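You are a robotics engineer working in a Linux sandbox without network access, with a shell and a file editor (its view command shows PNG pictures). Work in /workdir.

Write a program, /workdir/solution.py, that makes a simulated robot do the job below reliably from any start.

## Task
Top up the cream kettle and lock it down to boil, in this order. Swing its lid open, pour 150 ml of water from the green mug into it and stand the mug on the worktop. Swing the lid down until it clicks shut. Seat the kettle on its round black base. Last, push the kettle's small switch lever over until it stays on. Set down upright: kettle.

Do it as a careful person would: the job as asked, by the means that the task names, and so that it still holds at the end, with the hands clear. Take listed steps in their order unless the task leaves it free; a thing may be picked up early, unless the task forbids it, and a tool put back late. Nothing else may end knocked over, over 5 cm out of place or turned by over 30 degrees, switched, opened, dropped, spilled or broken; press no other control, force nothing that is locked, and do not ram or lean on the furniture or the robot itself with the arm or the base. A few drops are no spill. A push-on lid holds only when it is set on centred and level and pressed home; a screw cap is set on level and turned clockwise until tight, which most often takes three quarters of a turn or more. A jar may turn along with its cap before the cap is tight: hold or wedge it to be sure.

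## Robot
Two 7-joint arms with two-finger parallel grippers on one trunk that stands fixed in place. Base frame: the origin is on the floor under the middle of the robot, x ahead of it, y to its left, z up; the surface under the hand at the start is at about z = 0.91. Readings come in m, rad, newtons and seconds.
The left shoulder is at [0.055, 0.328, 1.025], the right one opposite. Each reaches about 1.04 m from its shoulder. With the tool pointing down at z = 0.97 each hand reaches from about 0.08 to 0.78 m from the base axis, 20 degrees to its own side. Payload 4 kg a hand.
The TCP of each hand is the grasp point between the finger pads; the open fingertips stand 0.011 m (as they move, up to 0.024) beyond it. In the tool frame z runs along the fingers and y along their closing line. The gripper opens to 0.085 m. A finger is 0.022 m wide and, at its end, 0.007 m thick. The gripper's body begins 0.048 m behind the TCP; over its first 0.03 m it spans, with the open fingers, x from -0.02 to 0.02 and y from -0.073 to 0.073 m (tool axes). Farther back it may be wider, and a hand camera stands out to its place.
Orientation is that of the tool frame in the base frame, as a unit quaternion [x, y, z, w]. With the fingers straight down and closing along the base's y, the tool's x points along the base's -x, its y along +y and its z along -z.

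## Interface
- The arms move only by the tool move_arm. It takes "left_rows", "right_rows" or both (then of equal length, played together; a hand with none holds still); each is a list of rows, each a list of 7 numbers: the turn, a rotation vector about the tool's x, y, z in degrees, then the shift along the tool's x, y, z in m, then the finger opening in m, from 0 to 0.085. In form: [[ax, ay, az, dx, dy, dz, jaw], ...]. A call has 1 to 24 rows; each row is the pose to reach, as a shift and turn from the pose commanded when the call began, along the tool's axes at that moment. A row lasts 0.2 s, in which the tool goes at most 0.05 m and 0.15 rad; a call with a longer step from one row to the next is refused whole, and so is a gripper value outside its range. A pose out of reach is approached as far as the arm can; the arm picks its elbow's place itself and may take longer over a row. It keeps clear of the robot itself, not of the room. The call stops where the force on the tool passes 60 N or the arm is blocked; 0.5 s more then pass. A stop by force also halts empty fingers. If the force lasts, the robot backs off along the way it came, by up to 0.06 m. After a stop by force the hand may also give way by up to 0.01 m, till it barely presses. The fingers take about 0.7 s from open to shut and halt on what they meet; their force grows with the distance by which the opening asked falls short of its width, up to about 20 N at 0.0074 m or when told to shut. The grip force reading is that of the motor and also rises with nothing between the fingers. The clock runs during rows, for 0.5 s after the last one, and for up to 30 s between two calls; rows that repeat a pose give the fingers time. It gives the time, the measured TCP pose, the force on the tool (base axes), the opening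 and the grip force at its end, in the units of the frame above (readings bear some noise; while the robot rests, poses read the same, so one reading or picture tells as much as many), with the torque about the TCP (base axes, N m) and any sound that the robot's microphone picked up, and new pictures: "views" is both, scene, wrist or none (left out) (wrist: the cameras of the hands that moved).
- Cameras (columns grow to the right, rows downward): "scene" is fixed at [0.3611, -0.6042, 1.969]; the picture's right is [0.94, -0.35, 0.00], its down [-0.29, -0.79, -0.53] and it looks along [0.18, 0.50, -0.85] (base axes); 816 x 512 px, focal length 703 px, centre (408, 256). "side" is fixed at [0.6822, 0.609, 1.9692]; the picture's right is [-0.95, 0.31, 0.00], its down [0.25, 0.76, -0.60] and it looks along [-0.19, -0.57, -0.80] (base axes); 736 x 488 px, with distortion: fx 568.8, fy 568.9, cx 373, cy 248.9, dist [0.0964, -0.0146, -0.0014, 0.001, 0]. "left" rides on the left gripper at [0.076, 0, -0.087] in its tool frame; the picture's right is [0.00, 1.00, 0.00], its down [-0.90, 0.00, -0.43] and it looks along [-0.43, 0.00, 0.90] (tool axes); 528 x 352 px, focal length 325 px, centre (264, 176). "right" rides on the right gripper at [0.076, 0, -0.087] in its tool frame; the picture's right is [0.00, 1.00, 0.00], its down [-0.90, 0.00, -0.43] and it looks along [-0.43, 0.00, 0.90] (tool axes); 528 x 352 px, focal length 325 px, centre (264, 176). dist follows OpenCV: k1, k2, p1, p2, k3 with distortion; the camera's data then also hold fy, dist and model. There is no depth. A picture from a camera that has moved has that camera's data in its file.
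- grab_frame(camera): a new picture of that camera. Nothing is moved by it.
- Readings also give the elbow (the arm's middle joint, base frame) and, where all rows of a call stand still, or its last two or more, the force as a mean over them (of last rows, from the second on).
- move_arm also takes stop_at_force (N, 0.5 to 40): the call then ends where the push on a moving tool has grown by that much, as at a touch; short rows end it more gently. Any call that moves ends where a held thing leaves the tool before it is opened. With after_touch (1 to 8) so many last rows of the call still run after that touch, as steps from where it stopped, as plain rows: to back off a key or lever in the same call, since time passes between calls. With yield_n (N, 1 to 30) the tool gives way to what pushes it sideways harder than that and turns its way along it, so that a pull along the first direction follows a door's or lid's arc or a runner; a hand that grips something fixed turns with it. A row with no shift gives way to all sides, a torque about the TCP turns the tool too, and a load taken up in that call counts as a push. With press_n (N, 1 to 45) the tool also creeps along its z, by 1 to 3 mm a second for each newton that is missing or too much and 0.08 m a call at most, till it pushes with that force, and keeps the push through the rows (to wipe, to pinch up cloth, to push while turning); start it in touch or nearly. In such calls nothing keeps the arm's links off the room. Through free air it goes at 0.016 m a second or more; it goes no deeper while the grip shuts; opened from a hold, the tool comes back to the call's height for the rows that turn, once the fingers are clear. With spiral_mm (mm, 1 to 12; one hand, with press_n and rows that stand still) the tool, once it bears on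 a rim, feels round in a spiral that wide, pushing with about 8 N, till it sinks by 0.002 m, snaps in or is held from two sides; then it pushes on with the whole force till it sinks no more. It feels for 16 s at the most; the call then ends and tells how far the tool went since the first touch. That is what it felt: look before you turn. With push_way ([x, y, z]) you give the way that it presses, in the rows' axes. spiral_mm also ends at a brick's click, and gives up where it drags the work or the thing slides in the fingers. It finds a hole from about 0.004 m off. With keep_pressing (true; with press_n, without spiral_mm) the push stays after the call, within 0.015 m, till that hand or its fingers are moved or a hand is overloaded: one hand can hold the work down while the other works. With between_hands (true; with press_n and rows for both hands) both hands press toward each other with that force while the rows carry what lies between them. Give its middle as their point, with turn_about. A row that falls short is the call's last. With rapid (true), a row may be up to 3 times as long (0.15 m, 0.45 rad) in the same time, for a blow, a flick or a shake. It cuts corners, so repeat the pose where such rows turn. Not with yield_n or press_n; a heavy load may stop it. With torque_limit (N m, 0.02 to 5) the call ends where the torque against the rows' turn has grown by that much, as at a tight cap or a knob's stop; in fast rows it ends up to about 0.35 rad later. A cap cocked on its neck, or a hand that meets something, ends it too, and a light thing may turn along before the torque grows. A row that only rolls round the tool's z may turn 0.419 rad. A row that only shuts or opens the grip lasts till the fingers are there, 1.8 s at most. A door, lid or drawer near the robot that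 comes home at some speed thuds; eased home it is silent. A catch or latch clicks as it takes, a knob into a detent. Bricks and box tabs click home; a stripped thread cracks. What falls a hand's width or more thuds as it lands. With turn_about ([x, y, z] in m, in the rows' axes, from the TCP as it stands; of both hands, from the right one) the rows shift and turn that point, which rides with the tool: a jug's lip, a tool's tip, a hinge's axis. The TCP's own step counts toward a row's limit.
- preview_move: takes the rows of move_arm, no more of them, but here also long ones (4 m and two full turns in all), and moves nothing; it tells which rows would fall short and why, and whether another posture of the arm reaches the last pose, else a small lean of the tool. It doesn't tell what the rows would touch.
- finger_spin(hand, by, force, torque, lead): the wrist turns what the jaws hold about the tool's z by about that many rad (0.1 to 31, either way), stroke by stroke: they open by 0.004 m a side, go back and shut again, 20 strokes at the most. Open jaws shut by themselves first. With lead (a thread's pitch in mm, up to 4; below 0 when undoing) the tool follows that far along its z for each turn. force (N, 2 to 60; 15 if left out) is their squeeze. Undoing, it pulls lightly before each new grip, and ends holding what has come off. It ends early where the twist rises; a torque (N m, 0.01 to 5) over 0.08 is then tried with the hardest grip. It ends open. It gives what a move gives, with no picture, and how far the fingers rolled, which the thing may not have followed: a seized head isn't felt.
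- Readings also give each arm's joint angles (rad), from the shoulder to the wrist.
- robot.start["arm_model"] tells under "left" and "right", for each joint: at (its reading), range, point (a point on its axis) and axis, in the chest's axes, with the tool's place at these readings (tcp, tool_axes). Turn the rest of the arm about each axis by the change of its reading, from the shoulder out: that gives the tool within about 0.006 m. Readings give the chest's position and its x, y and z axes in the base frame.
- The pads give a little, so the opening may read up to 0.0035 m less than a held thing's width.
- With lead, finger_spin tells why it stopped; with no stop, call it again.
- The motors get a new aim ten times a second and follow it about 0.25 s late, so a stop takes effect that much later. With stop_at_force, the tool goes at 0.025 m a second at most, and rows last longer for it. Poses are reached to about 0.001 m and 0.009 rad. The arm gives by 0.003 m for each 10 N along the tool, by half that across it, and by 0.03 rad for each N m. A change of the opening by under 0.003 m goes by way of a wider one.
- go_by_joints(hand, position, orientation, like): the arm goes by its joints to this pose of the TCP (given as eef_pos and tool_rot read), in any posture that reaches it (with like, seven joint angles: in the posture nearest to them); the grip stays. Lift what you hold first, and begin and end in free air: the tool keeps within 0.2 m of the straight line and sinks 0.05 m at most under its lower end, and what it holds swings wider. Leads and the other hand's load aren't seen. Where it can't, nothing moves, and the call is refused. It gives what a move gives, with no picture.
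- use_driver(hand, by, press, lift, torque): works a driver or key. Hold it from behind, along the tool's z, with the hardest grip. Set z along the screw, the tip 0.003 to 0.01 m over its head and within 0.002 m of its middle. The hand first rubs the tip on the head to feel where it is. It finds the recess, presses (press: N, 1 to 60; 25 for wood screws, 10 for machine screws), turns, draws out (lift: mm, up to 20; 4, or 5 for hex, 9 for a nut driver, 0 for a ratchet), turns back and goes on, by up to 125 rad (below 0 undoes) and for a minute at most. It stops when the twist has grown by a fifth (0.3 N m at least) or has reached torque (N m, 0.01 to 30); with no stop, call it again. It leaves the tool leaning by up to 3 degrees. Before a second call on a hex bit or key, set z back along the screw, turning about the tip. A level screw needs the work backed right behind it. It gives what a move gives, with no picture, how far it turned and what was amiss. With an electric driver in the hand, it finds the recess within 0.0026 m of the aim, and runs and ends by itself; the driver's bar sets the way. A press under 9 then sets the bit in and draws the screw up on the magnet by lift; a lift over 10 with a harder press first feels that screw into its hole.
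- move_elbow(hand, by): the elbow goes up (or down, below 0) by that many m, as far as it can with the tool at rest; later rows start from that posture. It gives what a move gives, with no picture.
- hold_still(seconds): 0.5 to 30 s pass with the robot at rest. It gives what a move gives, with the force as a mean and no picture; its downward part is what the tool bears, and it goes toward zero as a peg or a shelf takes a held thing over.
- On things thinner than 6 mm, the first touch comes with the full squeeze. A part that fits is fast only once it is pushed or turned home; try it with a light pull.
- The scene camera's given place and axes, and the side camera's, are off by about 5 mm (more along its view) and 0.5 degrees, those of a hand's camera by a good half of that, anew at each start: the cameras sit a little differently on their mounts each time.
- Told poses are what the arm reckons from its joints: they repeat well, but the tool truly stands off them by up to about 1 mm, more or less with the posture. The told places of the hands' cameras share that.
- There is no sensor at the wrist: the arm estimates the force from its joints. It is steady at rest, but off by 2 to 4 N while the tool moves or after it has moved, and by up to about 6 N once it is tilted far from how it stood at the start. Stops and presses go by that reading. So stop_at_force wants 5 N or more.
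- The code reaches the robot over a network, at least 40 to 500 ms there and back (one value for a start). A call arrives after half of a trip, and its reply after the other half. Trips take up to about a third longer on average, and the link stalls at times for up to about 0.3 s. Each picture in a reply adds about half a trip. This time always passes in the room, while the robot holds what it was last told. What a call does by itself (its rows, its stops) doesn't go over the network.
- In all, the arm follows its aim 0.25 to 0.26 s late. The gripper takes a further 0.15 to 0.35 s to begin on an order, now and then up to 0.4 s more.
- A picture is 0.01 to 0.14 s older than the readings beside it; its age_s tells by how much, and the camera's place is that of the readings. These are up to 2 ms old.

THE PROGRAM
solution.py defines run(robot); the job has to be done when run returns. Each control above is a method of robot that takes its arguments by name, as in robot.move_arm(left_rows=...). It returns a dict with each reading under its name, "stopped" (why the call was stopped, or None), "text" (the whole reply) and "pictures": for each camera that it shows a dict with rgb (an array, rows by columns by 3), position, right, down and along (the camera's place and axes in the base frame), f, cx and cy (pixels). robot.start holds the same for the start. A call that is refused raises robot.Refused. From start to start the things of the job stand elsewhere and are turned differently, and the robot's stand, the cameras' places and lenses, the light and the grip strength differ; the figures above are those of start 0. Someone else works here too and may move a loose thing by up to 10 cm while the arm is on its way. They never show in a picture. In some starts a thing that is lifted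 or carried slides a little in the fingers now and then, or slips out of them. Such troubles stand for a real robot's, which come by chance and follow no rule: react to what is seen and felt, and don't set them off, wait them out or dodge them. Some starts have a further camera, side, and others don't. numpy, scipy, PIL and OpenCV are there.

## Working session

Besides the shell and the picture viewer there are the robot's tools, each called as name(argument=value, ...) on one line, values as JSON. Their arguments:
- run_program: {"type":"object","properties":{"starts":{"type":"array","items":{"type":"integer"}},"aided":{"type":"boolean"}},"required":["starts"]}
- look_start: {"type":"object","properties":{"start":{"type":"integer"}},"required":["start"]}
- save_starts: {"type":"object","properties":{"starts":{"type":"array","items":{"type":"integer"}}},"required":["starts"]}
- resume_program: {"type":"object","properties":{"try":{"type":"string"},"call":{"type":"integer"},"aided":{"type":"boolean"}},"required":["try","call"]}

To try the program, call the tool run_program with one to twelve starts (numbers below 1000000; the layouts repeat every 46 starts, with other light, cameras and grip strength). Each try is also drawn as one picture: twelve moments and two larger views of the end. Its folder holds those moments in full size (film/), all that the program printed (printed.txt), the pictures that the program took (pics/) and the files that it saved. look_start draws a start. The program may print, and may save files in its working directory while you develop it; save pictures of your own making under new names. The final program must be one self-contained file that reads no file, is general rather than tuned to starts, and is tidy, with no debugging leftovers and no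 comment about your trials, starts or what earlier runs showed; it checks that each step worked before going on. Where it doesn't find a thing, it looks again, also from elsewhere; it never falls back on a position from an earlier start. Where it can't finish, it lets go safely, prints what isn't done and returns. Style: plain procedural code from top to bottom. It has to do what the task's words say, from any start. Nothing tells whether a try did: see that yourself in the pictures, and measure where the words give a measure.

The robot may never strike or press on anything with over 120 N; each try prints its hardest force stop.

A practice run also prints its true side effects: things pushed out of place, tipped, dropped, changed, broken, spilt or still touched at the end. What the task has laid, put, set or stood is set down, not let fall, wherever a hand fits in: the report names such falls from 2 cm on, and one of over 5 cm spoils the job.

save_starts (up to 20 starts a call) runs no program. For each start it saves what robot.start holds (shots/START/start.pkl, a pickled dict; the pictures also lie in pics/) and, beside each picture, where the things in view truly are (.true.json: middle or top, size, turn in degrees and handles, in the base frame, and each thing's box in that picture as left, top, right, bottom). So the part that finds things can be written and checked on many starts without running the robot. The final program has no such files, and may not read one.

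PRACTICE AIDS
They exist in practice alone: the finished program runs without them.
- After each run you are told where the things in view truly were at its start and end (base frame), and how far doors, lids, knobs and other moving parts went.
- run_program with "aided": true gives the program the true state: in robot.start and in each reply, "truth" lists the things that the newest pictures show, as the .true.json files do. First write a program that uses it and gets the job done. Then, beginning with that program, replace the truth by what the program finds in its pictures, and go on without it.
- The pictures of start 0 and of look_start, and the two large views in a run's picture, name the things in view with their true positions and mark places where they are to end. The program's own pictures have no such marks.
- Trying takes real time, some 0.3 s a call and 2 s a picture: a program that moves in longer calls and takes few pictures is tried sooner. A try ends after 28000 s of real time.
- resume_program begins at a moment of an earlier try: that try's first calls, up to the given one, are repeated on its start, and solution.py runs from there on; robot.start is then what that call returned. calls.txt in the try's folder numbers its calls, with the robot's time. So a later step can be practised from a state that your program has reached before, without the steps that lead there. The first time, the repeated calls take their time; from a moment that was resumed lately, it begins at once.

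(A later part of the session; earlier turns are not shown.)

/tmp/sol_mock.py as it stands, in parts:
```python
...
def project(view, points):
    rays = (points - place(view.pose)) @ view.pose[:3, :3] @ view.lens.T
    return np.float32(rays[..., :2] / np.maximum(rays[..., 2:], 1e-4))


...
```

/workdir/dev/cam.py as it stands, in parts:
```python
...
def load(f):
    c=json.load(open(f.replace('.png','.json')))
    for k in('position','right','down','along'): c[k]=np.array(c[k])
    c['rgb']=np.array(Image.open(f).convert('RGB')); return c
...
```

run_program(starts=[51131,102224,153337,204428,255548,306651,357758,408877])

```text
start 51131: the program ran to its end; ended at 462 s after 247 calls; force stops 0; side effects: none; picture: runs/040_start51131/film.png
truly, at the start (base frame, m): kettle lid middle [0.502, -0.214, 1.109], turned to -0.0 degrees (shut 0.0, open 82.0); mug middle [0.46, 0.279, 0.957], turned 15.0 degrees; kettle middle [0.512, -0.24, 1.008], turned -67.0 degrees; left kitchen unit worktop top [0.688, -0.047, 0.91], turned -90.0 degrees; kettle base top [0.909, 0.084, 0.927], turned 10.0 degrees; kettle switch middle [0.432, -0.299, 0.932], turned to -0.0 degrees (shut 0.0, open 14.0); microwave power dial middle [0.51, 0.477, 1.044], turned to 180.0 degrees (shut 0.0, open 180.0); microwave timer dial middle [0.51, 0.477, 0.947], turned to 0.0 degrees (shut 0.0, open 300.0); microwave door middle [0.538, 0.706, 0.991], turned to 0.0 degrees (shut 0.0, open 100.0)
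truly, at the end (base frame, m): kettle lid middle [0.909, 0.076, 1.125], turned to -0.0 degrees (shut 0.0, open 82.0); mug middle [0.876, 0.25, 0.957], turned 39.0 degrees; kettle middle [0.894, 0.052, 1.024], turned -119.0 degrees; left kitchen unit worktop top [0.688, -0.047, 0.91], turned -90.0 degrees; kettle base top [0.909, 0.084, 0.927], turned 10.0 degrees; kettle switch middle [0.8, 0.078, 0.939], turned to 14.0 degrees (shut 0.0, open 14.0); microwave power dial middle [0.51, 0.477, 1.044], turned to 180.0 degrees (shut 0.0, open 180.0); microwave timer dial middle [0.51, 0.477, 0.947], turned to 0.0 degrees (shut 0.0, open 300.0)
truly, parts that move: kettle lid turns from 0 (shut) to 82 (open) degrees: -0 at the start, -0 to 82 on the way, -0 at the end; kettle switch turns from 0 (shut) to 14 (open) degrees: -0 at the start, -0 to 14 on the way, 14 at the end; microwave power dial turns from 0 (shut) to 180 (open) degrees: 180 at the start, 180 to 180 on the way, 180 at the end; microwave timer dial turns from 0 (shut) to 300 (open) degrees: 0 at the start, 0 to 0 on the way, 0 at the end; microwave door turns from 0 (shut) to 100 (open) degrees: 0 at the start, 0 to 0 on the way, 0 at the end
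no side
Done, with 151 ml poured.

start 102224: the program ran to its end; ended at 447 s after 229 calls; force stops 0; side effects: none; picture: runs/040_start102224/film.png
truly, at the start (base frame, m): kettle lid middle [0.529, -0.137, 1.109], turned to -0.0 degrees (shut 0.0, open 82.0); mug middle [0.562, 0.077, 0.957], turned 37.0 degrees; kettle middle [0.534, -0.165, 1.008], turned -79.0 degrees; left kitchen unit worktop top [0.688, -0.047, 0.91], turned -90.0 degrees; kettle base top [0.903, 0.153, 0.927], turned -111.0 degrees; kettle switch middle [0.444, -0.207, 0.932], turned to -0.0 degrees (shut 0.0, open 14.0); microwave power dial middle [0.51, 0.477, 1.044], turned to 180.0 degrees (shut 0.0, open 180.0); microwave timer dial middle [0.51, 0.477, 0.947], turned to 0.0 degrees (shut 0.0, open 300.0); microwave door middle [0.538, 0.706, 0.991], turned to 0.0 degrees (shut 0.0, open 100.0)
truly, at the end (base frame, m): kettle lid middle [0.881, 0.137, 1.13], turned to -0.0 degrees (shut 0.0, open 82.0); mug middle [0.727, 0.246, 0.957], turned 39.0 degrees; kettle middle [0.881, 0.117, 1.028], turned -106.0 degrees; left kitchen unit worktop top [0.688, -0.047, 0.91], turned -90.0 degrees; kettle switch middle [0.789, 0.127, 0.936], turned to 14.0 degrees (shut 0.0, open 14.0); microwave power dial middle [0.51, 0.477, 1.044], turned to 180.0 degrees (shut 0.0, open 180.0); microwave timer dial middle [0.51, 0.477, 0.947], turned to 0.0 degrees (shut 0.0, open 300.0)
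truly, parts that move: kettle lid turns from 0 (shut) to 82 (open) degrees: -0 at the start, -0 to 82 on the way, -0 at the end; kettle switch turns from 0 (shut) to 14 (open) degrees: -0 at the start, -0 to 14 on the way, 14 at the end; microwave power dial turns from 0 (shut) to 180 (open) degrees: 180 at the start, 180 to 180 on the way, 180 at the end; microwave timer dial turns from 0 (shut) to 300 (open) degrees: 0 at the start, 0 to 0 on the way, 0 at the end; microwave door turns from 0 (shut) to 100 (open) degrees: 0 at the start, 0 to 0 on the way, 0 at the end
Done, with 147 ml poured.

start 153337: the program ran to its end; ended at 621 s after 276 calls; force stops 0; side effects: none; picture: runs/040_start153337/film.png
truly, at the start (base frame, m): kettle lid middle [0.514, -0.31, 1.109], turned to -0.0 degrees (shut 0.0, open 82.0); mug middle [0.515, 0.0, 0.957], turned -105.0 degrees; kettle middle [0.532, -0.288, 1.008], turned 51.0 degrees; left kitchen unit worktop top [0.688, -0.047, 0.91], turned -90.0 degrees; kettle base top [0.864, 0.236, 0.927], turned 40.0 degrees; kettle switch middle [0.622, -0.33, 0.932], turned to -0.0 degrees (shut 0.0, open 14.0); microwave power dial middle [0.51, 0.477, 1.044], turned to 180.0 degrees (shut 0.0, open 180.0); microwave timer dial middle [0.51, 0.477, 0.947], turned to 0.0 degrees (shut 0.0, open 300.0); microwave door middle [0.538, 0.706, 0.991], turned to 0.0 degrees (shut 0.0, open 100.0)
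truly, at the end (base frame, m): kettle lid middle [0.866, 0.232, 1.125], turned to -0.0 degrees (shut 0.0, open 82.0); mug middle [0.546, 0.247, 0.957], turned 38.0 degrees; kettle middle [0.871, 0.204, 1.024], turned -79.0 degrees; left kitchen unit worktop top [0.688, -0.047, 0.91], turned -90.0 degrees; kettle switch middle [0.781, 0.164, 0.939], turned to 14.0 degrees (shut 0.0, open 14.0); microwave power dial middle [0.51, 0.477, 1.044], turned to 180.0 degrees (shut 0.0, open 180.0); microwave timer dial middle [0.51, 0.477, 0.947], turned to 0.0 degrees (shut 0.0, open 300.0)
truly, parts that move: kettle lid turns from 0 (shut) to 82 (open) degrees: -0 at the start, -0 to 82 on the way, -0 at the end; kettle switch turns from 0 (shut) to 14 (open) degrees: -0 at the start, -0 to 14 on the way, 14 at the end; microwave power dial turns from 0 (shut) to 180 (open) degrees: 180 at the start, 180 to 180 on the way, 180 at the end; microwave timer dial turns from 0 (shut) to 300 (open) degrees: 0 at the start, 0 to 0 on the way, 0 at the end; microwave door turns from 0 (shut) to 100 (open) degrees: 0 at the start, 0 to 0 on the way, 0 at the end
Done, with 147 ml poured.

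start 204428: the program ran to its end; ended at 625 s after 243 calls; force stops 0; side effects: none; picture: runs/040_start204428/film.png
truly, at the start (base frame, m): kettle lid middle [0.523, -0.244, 1.109], turned to -0.0 degrees (shut 0.0, open 82.0); mug middle [0.577, 0.23, 0.957], turned -121.0 degrees; kettle middle [0.535, -0.218, 1.008], turned 65.0 degrees; left kitchen unit worktop top [0.738, -0.097, 0.91], turned -90.0 degrees; kettle base top [0.826, 0.058, 0.927], turned 132.0 degrees; kettle switch middle [0.633, -0.237, 0.932], turned to -0.0 degrees (shut 0.0, open 14.0); microwave power dial middle [0.56, 0.427, 1.044], turned to 180.0 degrees (shut 0.0, open 180.0); microwave timer dial middle [0.56, 0.427, 0.947], turned to 0.0 degrees (shut 0.0, open 300.0); microwave door middle [0.588, 0.656, 0.991], turned to 0.0 degrees (shut 0.0, open 100.0)
truly, at the end (base frame, m): kettle lid middle [0.827, 0.057, 1.125], turned to -0.0 degrees (shut 0.0, open 82.0); mug middle [0.541, 0.188, 0.957], turned 42.0 degrees; kettle middle [0.822, 0.03, 1.024], turned -101.0 degrees; left kitchen unit worktop top [0.738, -0.097, 0.91], turned -90.0 degrees; kettle base top [0.826, 0.058, 0.927], turned 132.0 degrees; kettle switch middle [0.724, 0.024, 0.939], turned to 14.0 degrees (shut 0.0, open 14.0); microwave power dial middle [0.56, 0.427, 1.044], turned to 180.0 degrees (shut 0.0, open 180.0); microwave timer dial middle [0.56, 0.427, 0.947], turned to 0.0 degrees (shut 0.0, open 300.0); microwave door middle [0.588, 0.656, 0.991], turned to 0.0 degrees (shut 0.0, open 100.0)
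truly, parts that move: kettle lid turns from 0 (shut) to 82 (open) degrees: -0 at the start, -0 to 82 on the way, -0 at the end; kettle switch turns from 0 (shut) to 14 (open) degrees: -0 at the start, -0 to 14 on the way, 14 at the end; microwave power dial turns from 0 (shut) to 180 (open) degrees: 180 at the start, 180 to 180 on the way, 180 at the end; microwave timer dial turns from 0 (shut) to 300 (open) degrees: 0 at the start, 0 to 0 on the way, 0 at the end; microwave door turns from 0 (shut) to 100 (open) degrees: 0 at the start, 0 to 0 on the way, 0 at the end
no side
Done, with 146 ml poured.

start 255548: the program ran to its end; ended at 452 s after 223 calls; force stops 0; side effects: none; picture: runs/040_start255548/film.png
truly, at the start (base frame, m): kettle lid middle [0.804, -0.245, 1.109], turned to -0.0 degrees (shut 0.0, open 82.0); mug middle [0.539, 0.032, 0.957], turned 79.0 degrees; kettle middle [0.776, -0.24, 1.008], turned 171.0 degrees; left kitchen unit worktop top [0.588, -0.047, 0.91], turned -90.0 degrees; kettle base top [0.808, 0.084, 0.927], turned 2.0 degrees; kettle switch middle [0.768, -0.141, 0.932], turned to -0.0 degrees (shut 0.0, open 14.0); microwave power dial middle [0.41, 0.477, 1.044], turned to 180.0 degrees (shut 0.0, open 180.0); microwave timer dial middle [0.41, 0.477, 0.947], turned to 0.0 degrees (shut 0.0, open 300.0); microwave door middle [0.438, 0.706, 0.991], turned to 0.0 degrees (shut 0.0, open 100.0)
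truly, at the end (base frame, m): kettle lid middle [0.798, 0.092, 1.131], turned to -0.0 degrees (shut 0.0, open 82.0); mug middle [0.65, 0.248, 0.957], turned 80.0 degrees; kettle middle [0.791, 0.059, 1.032], turned -116.0 degrees; left kitchen unit worktop top [0.588, -0.047, 0.91], turned -90.0 degrees; kettle base top [0.808, 0.084, 0.927], turned 2.0 degrees; kettle switch middle [0.7, 0.073, 0.94], turned to 14.0 degrees (shut 0.0, open 14.0); microwave power dial middle [0.41, 0.477, 1.044], turned to 180.0 degrees (shut 0.0, open 180.0); microwave timer dial middle [0.41, 0.477, 0.947], turned to 0.0 degrees (shut 0.0, open 300.0); microwave door middle [0.438, 0.706, 0.991], turned to 0.0 degrees (shut 0.0, open 100.0)
truly, parts that move: kettle lid turns from 0 (shut) to 82 (open) degrees: -0 at the start, -0 to 82 on the way, -0 at the end; kettle switch turns from 0 (shut) to 14 (open) degrees: -0 at the start, -0 to 14 on the way, 14 at the end; microwave power dial turns from 0 (shut) to 180 (open) degrees: 180 at the start, 180 to 180 on the way, 180 at the end; microwave timer dial turns from 0 (shut) to 300 (open) degrees: 0 at the start, 0 to 0 on the way, 0 at the end; microwave door turns from 0 (shut) to 100 (open) degrees: 0 at the start, 0 to 0 on the way, 0 at the end
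no side
Done, with 144 ml poured.

start 306651: the program ran to its end; ended at 557 s after 296 calls; force stops 0; side effects: none; picture: runs/040_start306651/film.png
truly, at the start (base frame, m): kettle lid middle [0.586, -0.236, 1.109], turned to -0.0 degrees (shut 0.0, open 82.0); mug middle [0.457, 0.046, 0.957], turned 7.0 degrees; kettle middle [0.601, -0.212, 1.008], turned 60.0 degrees; left kitchen unit worktop top [0.638, -0.047, 0.91], turned -90.0 degrees; kettle base top [0.815, 0.231, 0.927], turned 34.0 degrees; kettle switch middle [0.696, -0.24, 0.932], turned to -0.0 degrees (shut 0.0, open 14.0); microwave power dial middle [0.46, 0.477, 1.044], turned to 180.0 degrees (shut 0.0, open 180.0); microwave timer dial middle [0.46, 0.477, 0.947], turned to 0.0 degrees (shut 0.0, open 300.0); microwave door middle [0.488, 0.706, 0.991], turned to 0.0 degrees (shut 0.0, open 100.0)
truly, at the end (base frame, m): kettle lid middle [0.817, 0.227, 1.125], turned to -0.0 degrees (shut 0.0, open 82.0); mug middle [0.498, 0.209, 0.957], turned -4.0 degrees; kettle middle [0.821, 0.2, 1.024], turned -81.0 degrees; left kitchen unit worktop top [0.638, -0.047, 0.91], turned -90.0 degrees; kettle switch middle [0.73, 0.161, 0.938], turned to 14.0 degrees (shut 0.0, open 14.0); microwave power dial middle [0.46, 0.477, 1.044], turned to 180.0 degrees (shut 0.0, open 180.0); microwave timer dial middle [0.46, 0.477, 0.947], turned to 0.0 degrees (shut 0.0, open 300.0); microwave door middle [0.488, 0.706, 0.991], turned to 0.0 degrees (shut 0.0, open 100.0)
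truly, parts that move: kettle lid turns from 0 (shut) to 82 (open) degrees: -0 at the start, -0 to 82 on the way, -0 at the end; kettle switch turns from 0 (shut) to 14 (open) degrees: -0 at the start, -0 to 14 on the way, 14 at the end; microwave power dial turns from 0 (shut) to 180 (open) degrees: 180 at the start, 180 to 180 on the way, 180 at the end; microwave timer dial turns from 0 (shut) to 300 (open) degrees: 0 at the start, 0 to 0 on the way, 0 at the end; microwave door turns from 0 (shut) to 100 (open) degrees: 0 at the start, 0 to 0 on the way, 0 at the end
Could not pour the water: the mug is not between the fingers
Done, with 148 ml poured.

start 357758: the program ran to its end; ended at 547 s after 231 calls; force stops 0; side effects: none; picture: runs/040_start357758/film.png
truly, at the start (base frame, m): kettle lid middle [0.576, -0.211, 1.109], turned to -0.0 degrees (shut 0.0, open 82.0); mug middle [0.287, 0.116, 0.957], turned 42.0 degrees; kettle middle [0.559, -0.189, 1.008], turned 130.0 degrees; left kitchen unit worktop top [0.538, 0.003, 0.91], turned -90.0 degrees; kettle base top [0.511, 0.289, 0.927], turned 15.0 degrees; kettle switch middle [0.617, -0.108, 0.932], turned to -0.0 degrees (shut 0.0, open 14.0); microwave power dial middle [0.36, 0.527, 1.044], turned to 180.0 degrees (shut 0.0, open 180.0); kettle base middle [0.511, 0.289, 0.921], turned -165.0 degrees; microwave timer dial middle [0.36, 0.527, 0.947], turned to 0.0 degrees (shut 0.0, open 300.0); kettle base cord middle [0.675, 0.133, 0.971]; microwave door middle [0.388, 0.756, 0.991], turned to 0.0 degrees (shut 0.0, open 100.0)
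truly, at the end (base frame, m): kettle lid middle [0.515, 0.291, 1.125], turned to -0.0 degrees (shut 0.0, open 82.0); mug middle [0.329, 0.08, 0.957], turned 18.0 degrees; kettle middle [0.541, 0.281, 1.024], turned -20.0 degrees; left kitchen unit worktop top [0.538, 0.003, 0.91], turned -90.0 degrees; kettle base top [0.511, 0.289, 0.927], turned 15.0 degrees; kettle switch middle [0.531, 0.183, 0.939], turned to 14.0 degrees (shut 0.0, open 14.0); microwave power dial middle [0.36, 0.527, 1.044], turned to 180.0 degrees (shut 0.0, open 180.0); tap spout middle [0.7, -0.67, 1.182], turned to 0.0 degrees (shut 0.0, open 60.0); microwave timer dial middle [0.36, 0.527, 0.947], turned to 0.0 degrees (shut 0.0, open 300.0); microwave plug middle [0.822, 0.55, 1.22], turned -90.0 degrees
truly, parts that move: kettle lid turns from 0 (shut) to 82 (open) degrees: -0 at the start, -0 to 82 on the way, -0 at the end; kettle switch turns from 0 (shut) to 14 (open) degrees: -0 at the start, -0 to 14 on the way, 14 at the end; microwave power dial turns from 0 (shut) to 180 (open) degrees: 180 at the start, 180 to 180 on the way, 180 at the end; microwave timer dial turns from 0 (shut) to 300 (open) degrees: 0 at the start, 0 to 0 on the way, 0 at the end; microwave door turns from 0 (shut) to 100 (open) degrees: 0 at the start, 0 to 0 on the way, 0 at the end; tap spout turns from 0 (shut) to 60 (open) degrees: 0 at the start, 0 to 0 on the way, 0 at the end
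no side
Done, with 148 ml poured.

start 408877: the program ran to its end; ended at 396 s after 203 calls; force stops 0; side effects: none; picture: runs/040_start408877/film.png
truly, at the start (base frame, m): kettle lid middle [0.597, -0.016, 1.109], turned to -0.0 degrees (shut 0.0, open 82.0); mug middle [0.322, 0.181, 0.957], turned -74.0 degrees; kettle middle [0.625, -0.022, 1.008], turned -10.0 degrees; kettle base top [0.69, 0.285, 0.927], turned 3.0 degrees; kettle switch middle [0.631, -0.121, 0.932], turned to -0.0 degrees (shut 0.0, open 14.0); microwave power dial middle [0.41, 0.527, 1.044], turned to 180.0 degrees (shut 0.0, open 180.0); microwave timer dial middle [0.41, 0.527, 0.947], turned to 0.0 degrees (shut 0.0, open 300.0); kettle base middle [0.69, 0.285, 0.921], turned -177.0 degrees; microwave door middle [0.438, 0.756, 0.991], turned to 0.0 degrees (shut 0.0, open 100.0)
truly, at the end (base frame, m): kettle lid middle [0.694, 0.283, 1.125], turned to -0.0 degrees (shut 0.0, open 82.0); mug middle [0.49, 0.192, 0.957], turned 41.0 degrees; kettle middle [0.715, 0.264, 1.024], turned -40.0 degrees; left kitchen unit worktop top [0.588, 0.003, 0.91], turned -90.0 degrees; kettle base top [0.69, 0.285, 0.927], turned 3.0 degrees; kettle switch middle [0.67, 0.176, 0.939], turned to 14.0 degrees (shut 0.0, open 14.0); microwave power dial middle [0.41, 0.527, 1.044], turned to 180.0 degrees (shut 0.0, open 180.0); microwave timer dial middle [0.41, 0.527, 0.947], turned to 0.0 degrees (shut 0.0, open 300.0); tap spout middle [0.75, -0.67, 1.182], turned to 0.0 degrees (shut 0.0, open 60.0)
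truly, parts that move: kettle lid turns from 0 (shut) to 82 (open) degrees: -0 at the start, -0 to 82 on the way, -0 at the end; kettle switch turns from 0 (shut) to 14 (open) degrees: -0 at the start, -0 to 14 on the way, 14 at the end; microwave power dial turns from 0 (shut) to 180 (open) degrees: 180 at the start, 180 to 180 on the way, 180 at the end; microwave timer dial turns from 0 (shut) to 300 (open) degrees: 0 at the start, 0 to 0 on the way, 0 at the end; microwave door turns from 0 (shut) to 100 (open) degrees: 0 at the start, 0 to 0 on the way, 0 at the end; tap spout turns from 0 (shut) to 60 (open) degrees: 0 at the start, 0 to 0 on the way, 0 at the end
no side
Done, with 150 ml poured.
```

```bash
cd /workdir/dev; cp -r src src_v6; grep -E "carry_kettle|steer" ../runs/040_start51131/log.txt | sed -e 's/ T \[[^]]*\]//' | cut -c1-190; for r in ../runs/040*; do echo $(basename $r) $(grep GAUGE $r/log.txt | awk '{print $2}') '|' $(grep -o "OFFSEAT [0-9.]*" $r/log.txt | awk '{print $2}' | uniq | tr '\n' ' '); done; grep -n -B22 -A12 "PRINT Could" ../runs/040_start306651/log.txt | sed -e 's/ T \[[^]]*\]//; s/ q \[[^]]*\]//' | cut -c1-200
```

```text
BEGIN carry_kettle left 11.7
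  #205 396.8 (1268) mo set_jaw<carry_kettle l [0.6332, -0.1619, 1.0201] F [-4.05, 1.39, 2.32] w 0.0853 0.0 q [1.51, 1.48, 1.5, 1.89, 0.0, -1.04, 0.12]
  #206 402.2 (1283) mo carry_kettle<seat_kettle l [0.6329, -0.1614, 1.1033] F [-3.4, 0.2, -14.6] w 0.0843 0.1 q [1.52, 1.34, 1.63, 1.87, 0.24, -1.01, 0.16]
  #207 403.2 (1286) mo carry_kettle<seat_kettle l [0.633, -0.1618, 1.1095] F [-3.0, 0.5, -13.9] w 0.0843 0.1 q [1.52, 1.34, 1.65, 1.87, 0.25, -1.01, 0.14]
  #211 406.8 (1299) mo carry_kettle<seat_kettle l [0.7747, -0.0657, 1.1077] F [-3.6, 0.4, -12.7] w 0.0843 0.1 q [1.16, 1.35, 1.6, 1.64, 0.23, -1.07, 0.14]
  #212 409.1 (1307) mo carry_kettle<seat_kettle l [0.8699, 0.0062, 1.1036] F [-8.7, 3.1, -13.5] w 0.0843 0.1 q [0.92, 1.37, 1.57, 1.4, 0.25, -1.0, 0.1]
  #216 412.2 (1320) mo steer_kettle<steer_kettle l [0.868, -0.003, 1.0643] F [-6.6, 2.3, -11.2] w 0.084 0.0 q [0.93, 1.44, 1.55, 1.42, 0.14, -1.0, 0.16]
  #217 415.8 (1332) mo carry_kettle<seat_kettle l [0.8672, -0.0052, 1.0371] F [-4.4, 1.1, 1.6] w 0.0853 0.1 q [0.92, 1.44, 1.46, 1.42, 0.08, -1.01, 0.11]
040_start102224 200.8 200.3 199.9 53.6 55.9 48.3 51.5 | 15.0 16.0 16.5 15.3
040_start153337 198.5 199.1 200.5 200.1 199.8 53.4 53.0 | 2.6 0.5 0.9 2.5
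040_start204428 200.2 201.8 201.1 200.3 201.4 55.3 55.4 | 4.8 4.2 3.4 4.7
040_start255548 201.1 201.4 202.6 56.9 54.6 47.7 48.2 | 13.0 13.1 12.8 13.1
040_start306651 200.1 198.3 198.0 198.4 50.4 49.9 47.1 50.7 | 3.1 2.3 1.9 3.3
040_start357758 199.6 202.4 200.4 200.5 199.9 52.1 51.5 266.8 52.3 | 6.2 2.6 1.5 6.4
040_start408877 199.5 200.2 201.0 200.7 199.7 50.2 52.7 | 2.8 2.7 2.3 2.8
040_start51131 197.8 197.2 201.7 200.0 200.2 49.1 49.6 48.9 27.3 | 4.6 4.2 4.4 4.1
46-  #70 184.7 (512) mo feel<reach r [0.5382, -0.1396, 1.1464] F [-0.6, 1.6, 1.3] w 0.0454 0.0
47-  #71 186.6 (516) mo set_jaw<pinch r [0.5378, -0.1393, 1.1468] F [-0.77, 1.98, 1.41] w 0.0238 43.1
48-  #72 189.5 (522) mo swing_lid<open_lid r [0.5293, -0.2294, 1.1902] F [6.1, 1.2, -1.1] w 0.023 43.7
49-  #73 191.4 (527) mo feel<swing_lid r [0.5277, -0.238, 1.1881] F [6.2, 0.8, 2.2] w 0.023 44.2
50-  #74 193.0 (530) mo set_jaw<let_go r [0.5279, -0.239, 1.1869] F [5.0, 0.24, 0.62] w 0.0454 0.0
51-  #75 195.5 (535) mo let_go<stand_back r [0.5144, -0.3271, 1.2565] F [5.2, 1.6, -0.7] w 0.0454 0.1
52-  #76 198.1 (539) go swing<rest r [0.4371, -0.3532, 1.1643] F [2.8, 1.0, -1.7] w 0.0454 0.0 dq 0.01
53-  #77 202.1 (545) go swing<swing r [0.4263, -0.253, 1.2583] F [1.2, 1.3, 0.2] w 0.0454 0.1 dq 0.13
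54-  #78 206.3 (553) go swing<swing r [0.4067, -0.44, 1.3411] F [3.5, 1.8, -0.4] w 0.0454 0.1 dq 0.04
55-  #79 207.6 (555) ho pause<rest r [0.4066, -0.44, 1.3412] F [4.47, 1.38, -1.05] w 0.0454 0.2
56-    SEE kit 0.329,0.332 | mug 0.440,0.046 y8 | mil 0.849,-0.056 | ket 0.540,-0.146 y-97 | bas 0.816,0.235 lid 82 None 0.3s
57-BEGIN take_mug right 3.7
58-  #84 210.6 (563) mo set_jaw<begin r [0.4066, -0.44, 1.3412] F [4.44, 2.16, -1.38] w 0.0853 0.0
59-  #85 221.3 (581) go swing<begin r [0.3542, 0.0817, 1.0682] F [3.7, 0.9, -1.4] w 0.0853 0.0 dq 0.02
60-  #86 222.6 (583) ho pause<begin r [0.3544, 0.0816, 1.0684] F [3.93, 0.34, -1.67] w 0.0853 0.2
61-    SEE kit 0.329,0.332 | mug 0.438,0.044 y8 | mil 0.849,-0.059 | ket 0.540,-0.148 y-97 | bas 0.815,0.233 lid 82 None 0.3s
62-  #91 227.8 (596) mo feel<reach r [0.3787, 0.0687, 0.9972] F [3.2, 0.5, -2.5] w 0.0853 0.0
63-    SEE kit 0.329,0.332 | mug 0.438,0.044 y7 | mil 0.848,-0.059 | ket 0.540,-0.149 y-97 | bas 0.815,0.232 lid 82 None 0.3s
64-  #96 232.5 (610) mo feel<reach r [0.4385, 0.0436, 0.9706] F [0.1, 1.3, -3.2] w 0.0853 0.1
65-  #97 234.5 (614) mo set_jaw<pinch r [0.4386, 0.044, 0.971] F [0.06, 1.8, -1.55] w 0.0778 43.6
66-    GAUGE 200.1 ml [-0.8 -2.  -2.7] [-0.4 -0.1  0. ]
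67-  #99 238.0 (633) mo carry_mug<pour r [0.4386, 0.0435, 1.094] F [1.6, 0.6, -0.3] w 0.0 35.5 stopped in row 13 (right hand): the held thing left the tool; the commanded pose is now the measured one
68:PRINT Could not pour the water: the mug is not between the fingers
69-  #100 239.8 (643) mo set_jaw<let_go r [0.4381, 0.044, 1.0932] F [3.51, 1.16, -1.2] w 0.085 0.1
70-  #101 242.3 (647) mo let_go<stand_back r [0.3615, 0.0756, 1.187] F [0.4, -0.1, -1.3] w 0.085 0.2
71-  #102 248.2 (660) go swing<rest r [0.4302, -0.4289, 1.3012] F [0.5, 2.2, -0.3] w 0.085 0.0 dq 0.05
72-  #103 253.2 (669) go swing<rest r [0.4069, -0.4401, 1.3411] F [4.6, 0.2, -1.9] w 0.085 0.1 dq 0.05
73-  #104 254.4 (671) ho pause<rest r [0.4069, -0.44, 1.3411] F [4.3, 0.42, -1.87] w 0.085 0.1
74-    SEE kit 0.329,0.332 | mug 0.424,0.043 y-1 | mil 0.849,-0.056 | ket 0.540,-0.146 y-97 | bas 0.816,0.235 lid 82 None 0.3s
75-BEGIN take_mug right 3.8
76-  #109 256.7 (681) mo set_jaw<begin r [0.4069, -0.4401, 1.3411] F [4.58, -0.05, -1.1] w 0.085 0.1
77-  #110 267.3 (704) go swing<begin r [0.3449, 0.0902, 1.0685] F [1.3, 0.5, -0.7] w 0.085 0.1 dq 0.02
78-  #111 268.6 (706) ho pause<begin r [0.3449, 0.0902, 1.0686] F [1.49, 0.68, -0.92] w 0.085 0.0
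79-    SEE kit 0.329,0.332 | mug 0.423,0.041 y-1 | mil 0.848,-0.059 | ket 0.539,-0.149 y-97 | bas 0.814,0.233 lid 82 None 0.3s
80-  #116 273.6 (727) mo feel<reach r [0.3668, 0.0738, 0.9974] F [0.4, 0.0, 0.2] w 0.085 0.2
```

```bash
cd /workdir/dev; head -c 2500 e10.py; echo ------; head -c 2500 e11.py; echo -----; head -c 1200 t_plug.py; echo; grep -n "cord" -i src_v4/*.py src_v3/*.py | cut -c1-170 | head -30; python3 - <<'E'
import json,numpy as np
from PIL import Image,ImageDraw
ims=[]
for s in (2,3,12,13,18,32,33,25):
    row=[]
    for c in ('scene','side'):
        T=json.load(open(f'/workdir/shots/{s}/pics/000_{c}.true.json'))['things']
        b=[t for t in T if t['name']=='kettle base']
        im=Image.open(f'/workdir/shots/{s}/pics/000_{c}.png').convert('RGB')
        if b:
            l,t,r,bt=b[0]['box']; x,y=(l+r)/2,(t+bt)/2
        else: x,y=300,200
        cr=im.crop((x-100,y-100,x+100,y+100)).resize((320,320),Image.LANCZOS); ImageDraw.Draw(cr).text((4,4),f'{s} {c}',fill='red'); row.append(np.array(cr))
    ims.append(np.hstack(row))
Image.fromarray(np.vstack([np.hstack(ims[i:i+2]) for i in range(0,8,2)])).save('/tmp/v.png')
E
```

```text
WAY={0.772:(-1,165),0.642:(1,172),0.856:(-1,155),0.695:(1,155),0.903:(-1,150),0.808:(1,145)}
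PLUG=np.array([0.6,-0.3,0])
def plan_tow(bot,hand,side,goal):
    c=place(bot.things['base']); plug=apply(bot.things['kitchen'],PLUG); plans=[]
    a0=bearing(plug-c)+side*0.87; a1=a0+side*((side*(bearing(goal-plug)-a0))%(2*np.pi))
    t=np.linspace(0,1,9)
    tips=c+(goal-c)*t[:,None]+0.06*heading(a0+(a1-a0)*np.sin(t*np.pi/2))+UP*BASE_SEAT_Z
    for course,pitch in itertools.product(degrees_range(0,330,30),np.radians([45,60,75])):
        path=[tool_pose(p,course,pitch)@make_pose([0.011,0,-fingertip(0)]) for p in tips]
        plans.append(new_plan([raised(path[0],0.1),raised(path[0],0.01),*path,raised(path[-1],0.1)],2*np.cos(pitch)))
    return rate(bot,hand,plans,surroundings(bot,hand,'base'),0)
def run(robot):
    bot=wake(Spy(robot)); bot.things=true_things(); bot.rest=dict(bot.joints)
    B=place(bot.things['base']); side,way=WAY[round(B[0],3)]
    plug=apply(bot.things['kitchen'],PLUG); goal=plug+max(0.33,np.linalg.norm(B-plug)+0.11)*heading(np.radians(way)); dbg(goal)
    plan=best_plan(bot,plan_tow,side,goal); dbg(plan.cost)
    begin(bot,plan,'cord'); h=plan.hand
    glide(bot,h,[plan.path[1]],speed=0.08); feel(bot,h,[raised(plan.path[2],-0.002)],6,speed=0.01)
    down=(bot.aim[h][:3,:3].T@-UP).tolist()
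    for i in (3,5,7,9):
        dz=place(bot.aim[h])[2]-place(plan.path[2])[2]
        r=play(bot,h,in_steps([bot.aim[h],*[raised(p,dz) for p in plan.path[i:i+2]]],0.008,0.1),press_n=9,push_way=down); bot.aim[h]=bot.tool[h]
        bot.robot.grab_frame(camera=h); dbg(TRUTH['kettle base top'])
    glide(bot,h,[plan.path[-1]],speed=0.06)
    glide(bot,h,[raised(plan.path[-1],0.08)],jaw=0.085); pause(bot,1); bot.robot.grab_frame(camera=h); dbg(TRUTH['kettle base top'])
------
def run(robot):
    spy=Spy(robot); src='027_start13' if spy.start['left_eef_pos'][0]<0.7 else '026_start3'
    st,tr=_pickle.load(open(f'/workdir/runs/{src}/bot.pkl','rb')); TRUTH.update(tr)
    bot=SimpleNamespace(robot=spy,**st); plan=bot.plan; hand=plan.hand; base=bot.things['base']; b0=dict(TRUTH['kettle base top'])
    def hang():
        e=held(bot); return look(bot,'base',base,0.07,kettle=e).get('kettle',e)
    def steer(*offs,speed=0.03):
        k=hang(); sh=[place(bot.things['base'])+o-place(k) for o in offs]
        _b.print('K',show(true_kettle()),'seen',place(k).round(4),'B',place(bot.things['base']).round(4),_tb())
        glide(bot,hand,[make_pose(s)@bot.aim[hand] for s in sh],speed=speed)
    variant(steer,bot.landing)
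    spot=standing(*place(bot.aim[hand]@np.linalg.inv(plan.grip))[:2],plan.yaw,BASE_SEAT_Z)
    glide(bot,hand,hooking_poses(spot,plan.side)[::-1],speed=0.015,spin=0.15); bot.things['kettle']=spot
    let_go(bot); observe(bot); K=true_kettle()
    _b.print('END',show(K),'moved',np.linalg.norm((place(K)-b0['top'])[:2]).round(4),'base seen',place(bot.things['base']).round(4),'off',off_base(bot.things).round(4),off_seat(bot).round(4))
    if 'after' in globals():
        after(bot); set_jaw(bot,bot.plan.hand,0.05); observe(bot); K=true_kettle()
        _b.print('END',show(K),'moved',np.linalg.norm((place(K)-b0['top'])[:2]).round(4),'base seen',place(bot.things['base']).round(4),'off',off_base(bot.things).round(4),off_seat(bot).round(4))
-----
from t_arr import *
import cam,cv2,mont,itertools
ims=[]
for s in (25,18,0,3,5,7,9,11):
    bot=bot_of(s); K=bot.things['kitchen']; c=cam.load(f'/workdir/shots/{s}/pics/000_scene.png')
    lo,hi=np.array([0.588,-0.318,0.15]),np.array([0.612,-0.282,0.19])
    P=S.apply(K,np.array(list(itertools.product(*zip(lo,hi))))); uv=cam.project(c,P); o=uv.mean(0).astype(int)-40
    if o.min()<0: continue
    im=cv2.resize((255*(c['rgb'][o[1]:o[1]+80,o[0]:o[0]+80]/255)**0.7).astype(np.uint8),None,fx=4,fy=4,interpolation=cv2.INTER_CUBIC)
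    for u in (uv-o)*4: cv2.circle(im,(int(u[0]),int(u[1])),2,(255,0,0),-1)
    ims.append(im)
mont.mont(ims,'/workdir/view/m.png',4,0.8)

src_v4/10_head.py:90:def changed(record, **fields):
src_v4/10_head.py:91:    return SimpleNamespace(**{**vars(record), **fields})
src_v4/40_move.py:108:                          cord=None, landing=0 * UP, plan=None, cameras=list(robot.start["pictures"]),
src_v4/50_see.py:296:def find_cord(bot, hand):
src_v4/50_see.py:297:    """Points of the base's cord: where it meets the rim, and where it runs across the dish."""
src_v4/60_plan.py:164:def landing_beside(bot, cord):
src_v4/60_plan.py:165:    """The least offset from the base, rather on the near side, at which the kettle can come down beside the cord."""
src_v4/60_plan.py:169:    clear = np.linalg.norm(offsets[:, None] - cord, axis=-1).min(1) - KETTLE_RADIUS
src_v4/70_job.py:189:def note_cord(bot, cord):
src_v4/70_job.py:190:    bot.cord, bot.landing = cord, landing_beside(bot, cord)
src_v4/70_job.py:193:def look_at_cord(bot):
src_v4/70_job.py:198:    note_cord(bot, find_cord(bot, plan.hand))
src_v4/70_job.py:243:    """Bring the kettle to its seat from the worktop, from the base's rim, or from the cord under its high side."""
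src_v4/70_job.py:248:        look_at_cord(bot)
src_v4/70_job.py:256:        note_cord(bot, np.vstack([bot.cord, -0.04 * heading(bearing(axis(kettle, 2)))]))
src_v3/10_head.py:90:def changed(record, **fields):
src_v3/10_head.py:91:    return SimpleNamespace(**{**vars(record), **fields})
src_v3/40_move.py:108:                          cord=None, landing=0 * UP, nudges=0, plan=None, cameras=list(robot.start["pictures"]),
src_v3/50_see.py:296:def find_cord(bot, hand):
src_v3/50_see.py:297:    """Points of the base's cord: where it meets the rim, and where it runs across the dish."""
src_v3/60_plan.py:164:def landing_beside(bot, cord):
src_v3/60_plan.py:165:    """The least offset from the base, rather on the near side, at which the kettle can come down beside the cord."""
src_v3/60_plan.py:169:    clear = np.linalg.norm(offsets[:, None] - cord, axis=-1).min(1) - KETTLE_RADIUS
src_v3/60_plan.py:175:    """Swing the base a little from under its cord, about the cord's end, with a fingertip in the free side of its dish."""
src_v3/70_job.py:189:def note_cord(bot, cord):
src_v3/70_job.py:190:    bot.cord, bot.landing = cord, landing_beside(bot, cord)
src_v3/70_job.py:193:def look_at_cord(bot):
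src_v3/70_job.py:198:    note_cord(bot, find_cord(bot, plan.hand))
src_v3/70_job.py:255:    """See how the cord lies, and nudge the base where the cord runs right across it."""
src_v3/70_job.py:256:    look_at_cord(bot)Traceback (most recent call last):
  File "<stdin>", line 11, in <module>
KeyError: 'box'
```

View /tmp/v.png

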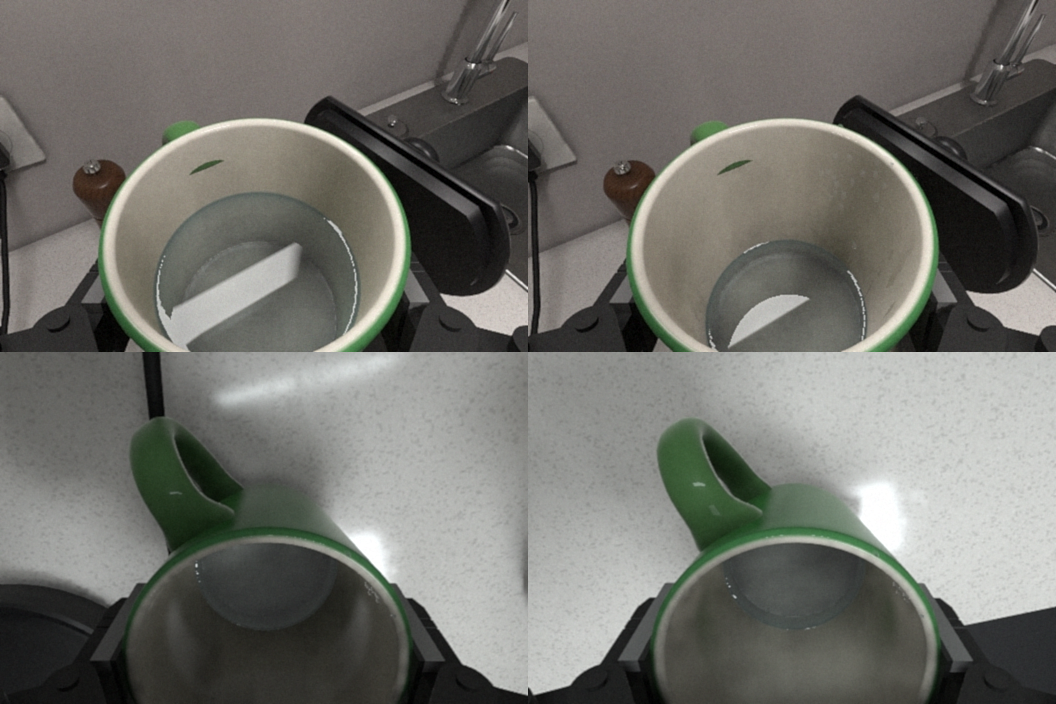

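```bash
cd /workdir/dev; python3 - <<'E'
import json,numpy as np,cam
from PIL import Image,ImageDraw
ims=[]
for s in (2,3,12,13,18,32,33,25):
    row=[]
    for c in ('scene','side'):
        T=sum([json.load(open(f'/workdir/shots/{s}/pics/000_{k}.true.json'))['things'] for k in('scene','side')],[])
        b=[t for t in T if 'top' in t and t['name']=='kettle base'][0]
        C=cam.load(f'/workdir/shots/{s}/pics/000_{c}.png'); x,y=cam.project(C,np.array([b['top']])+[0.02,-0.04,0.03])[0]
        im=Image.fromarray((255*(C['rgb']/255)**0.6).astype('uint8'))
        cr=im.crop((x-100,y-100,x+100,y+100)).resize((320,320),Image.LANCZOS); ImageDraw.Draw(cr).text((4,4),f'{s} {c}',fill='red'); row.append(np.array(cr))
    ims.append(np.hstack(row))
Image.fromarray(np.vstack([np.hstack(ims[i:i+2]) for i in range(0,8,2)])).save('/tmp/v2.png')
E
```

```text
(no output)
```

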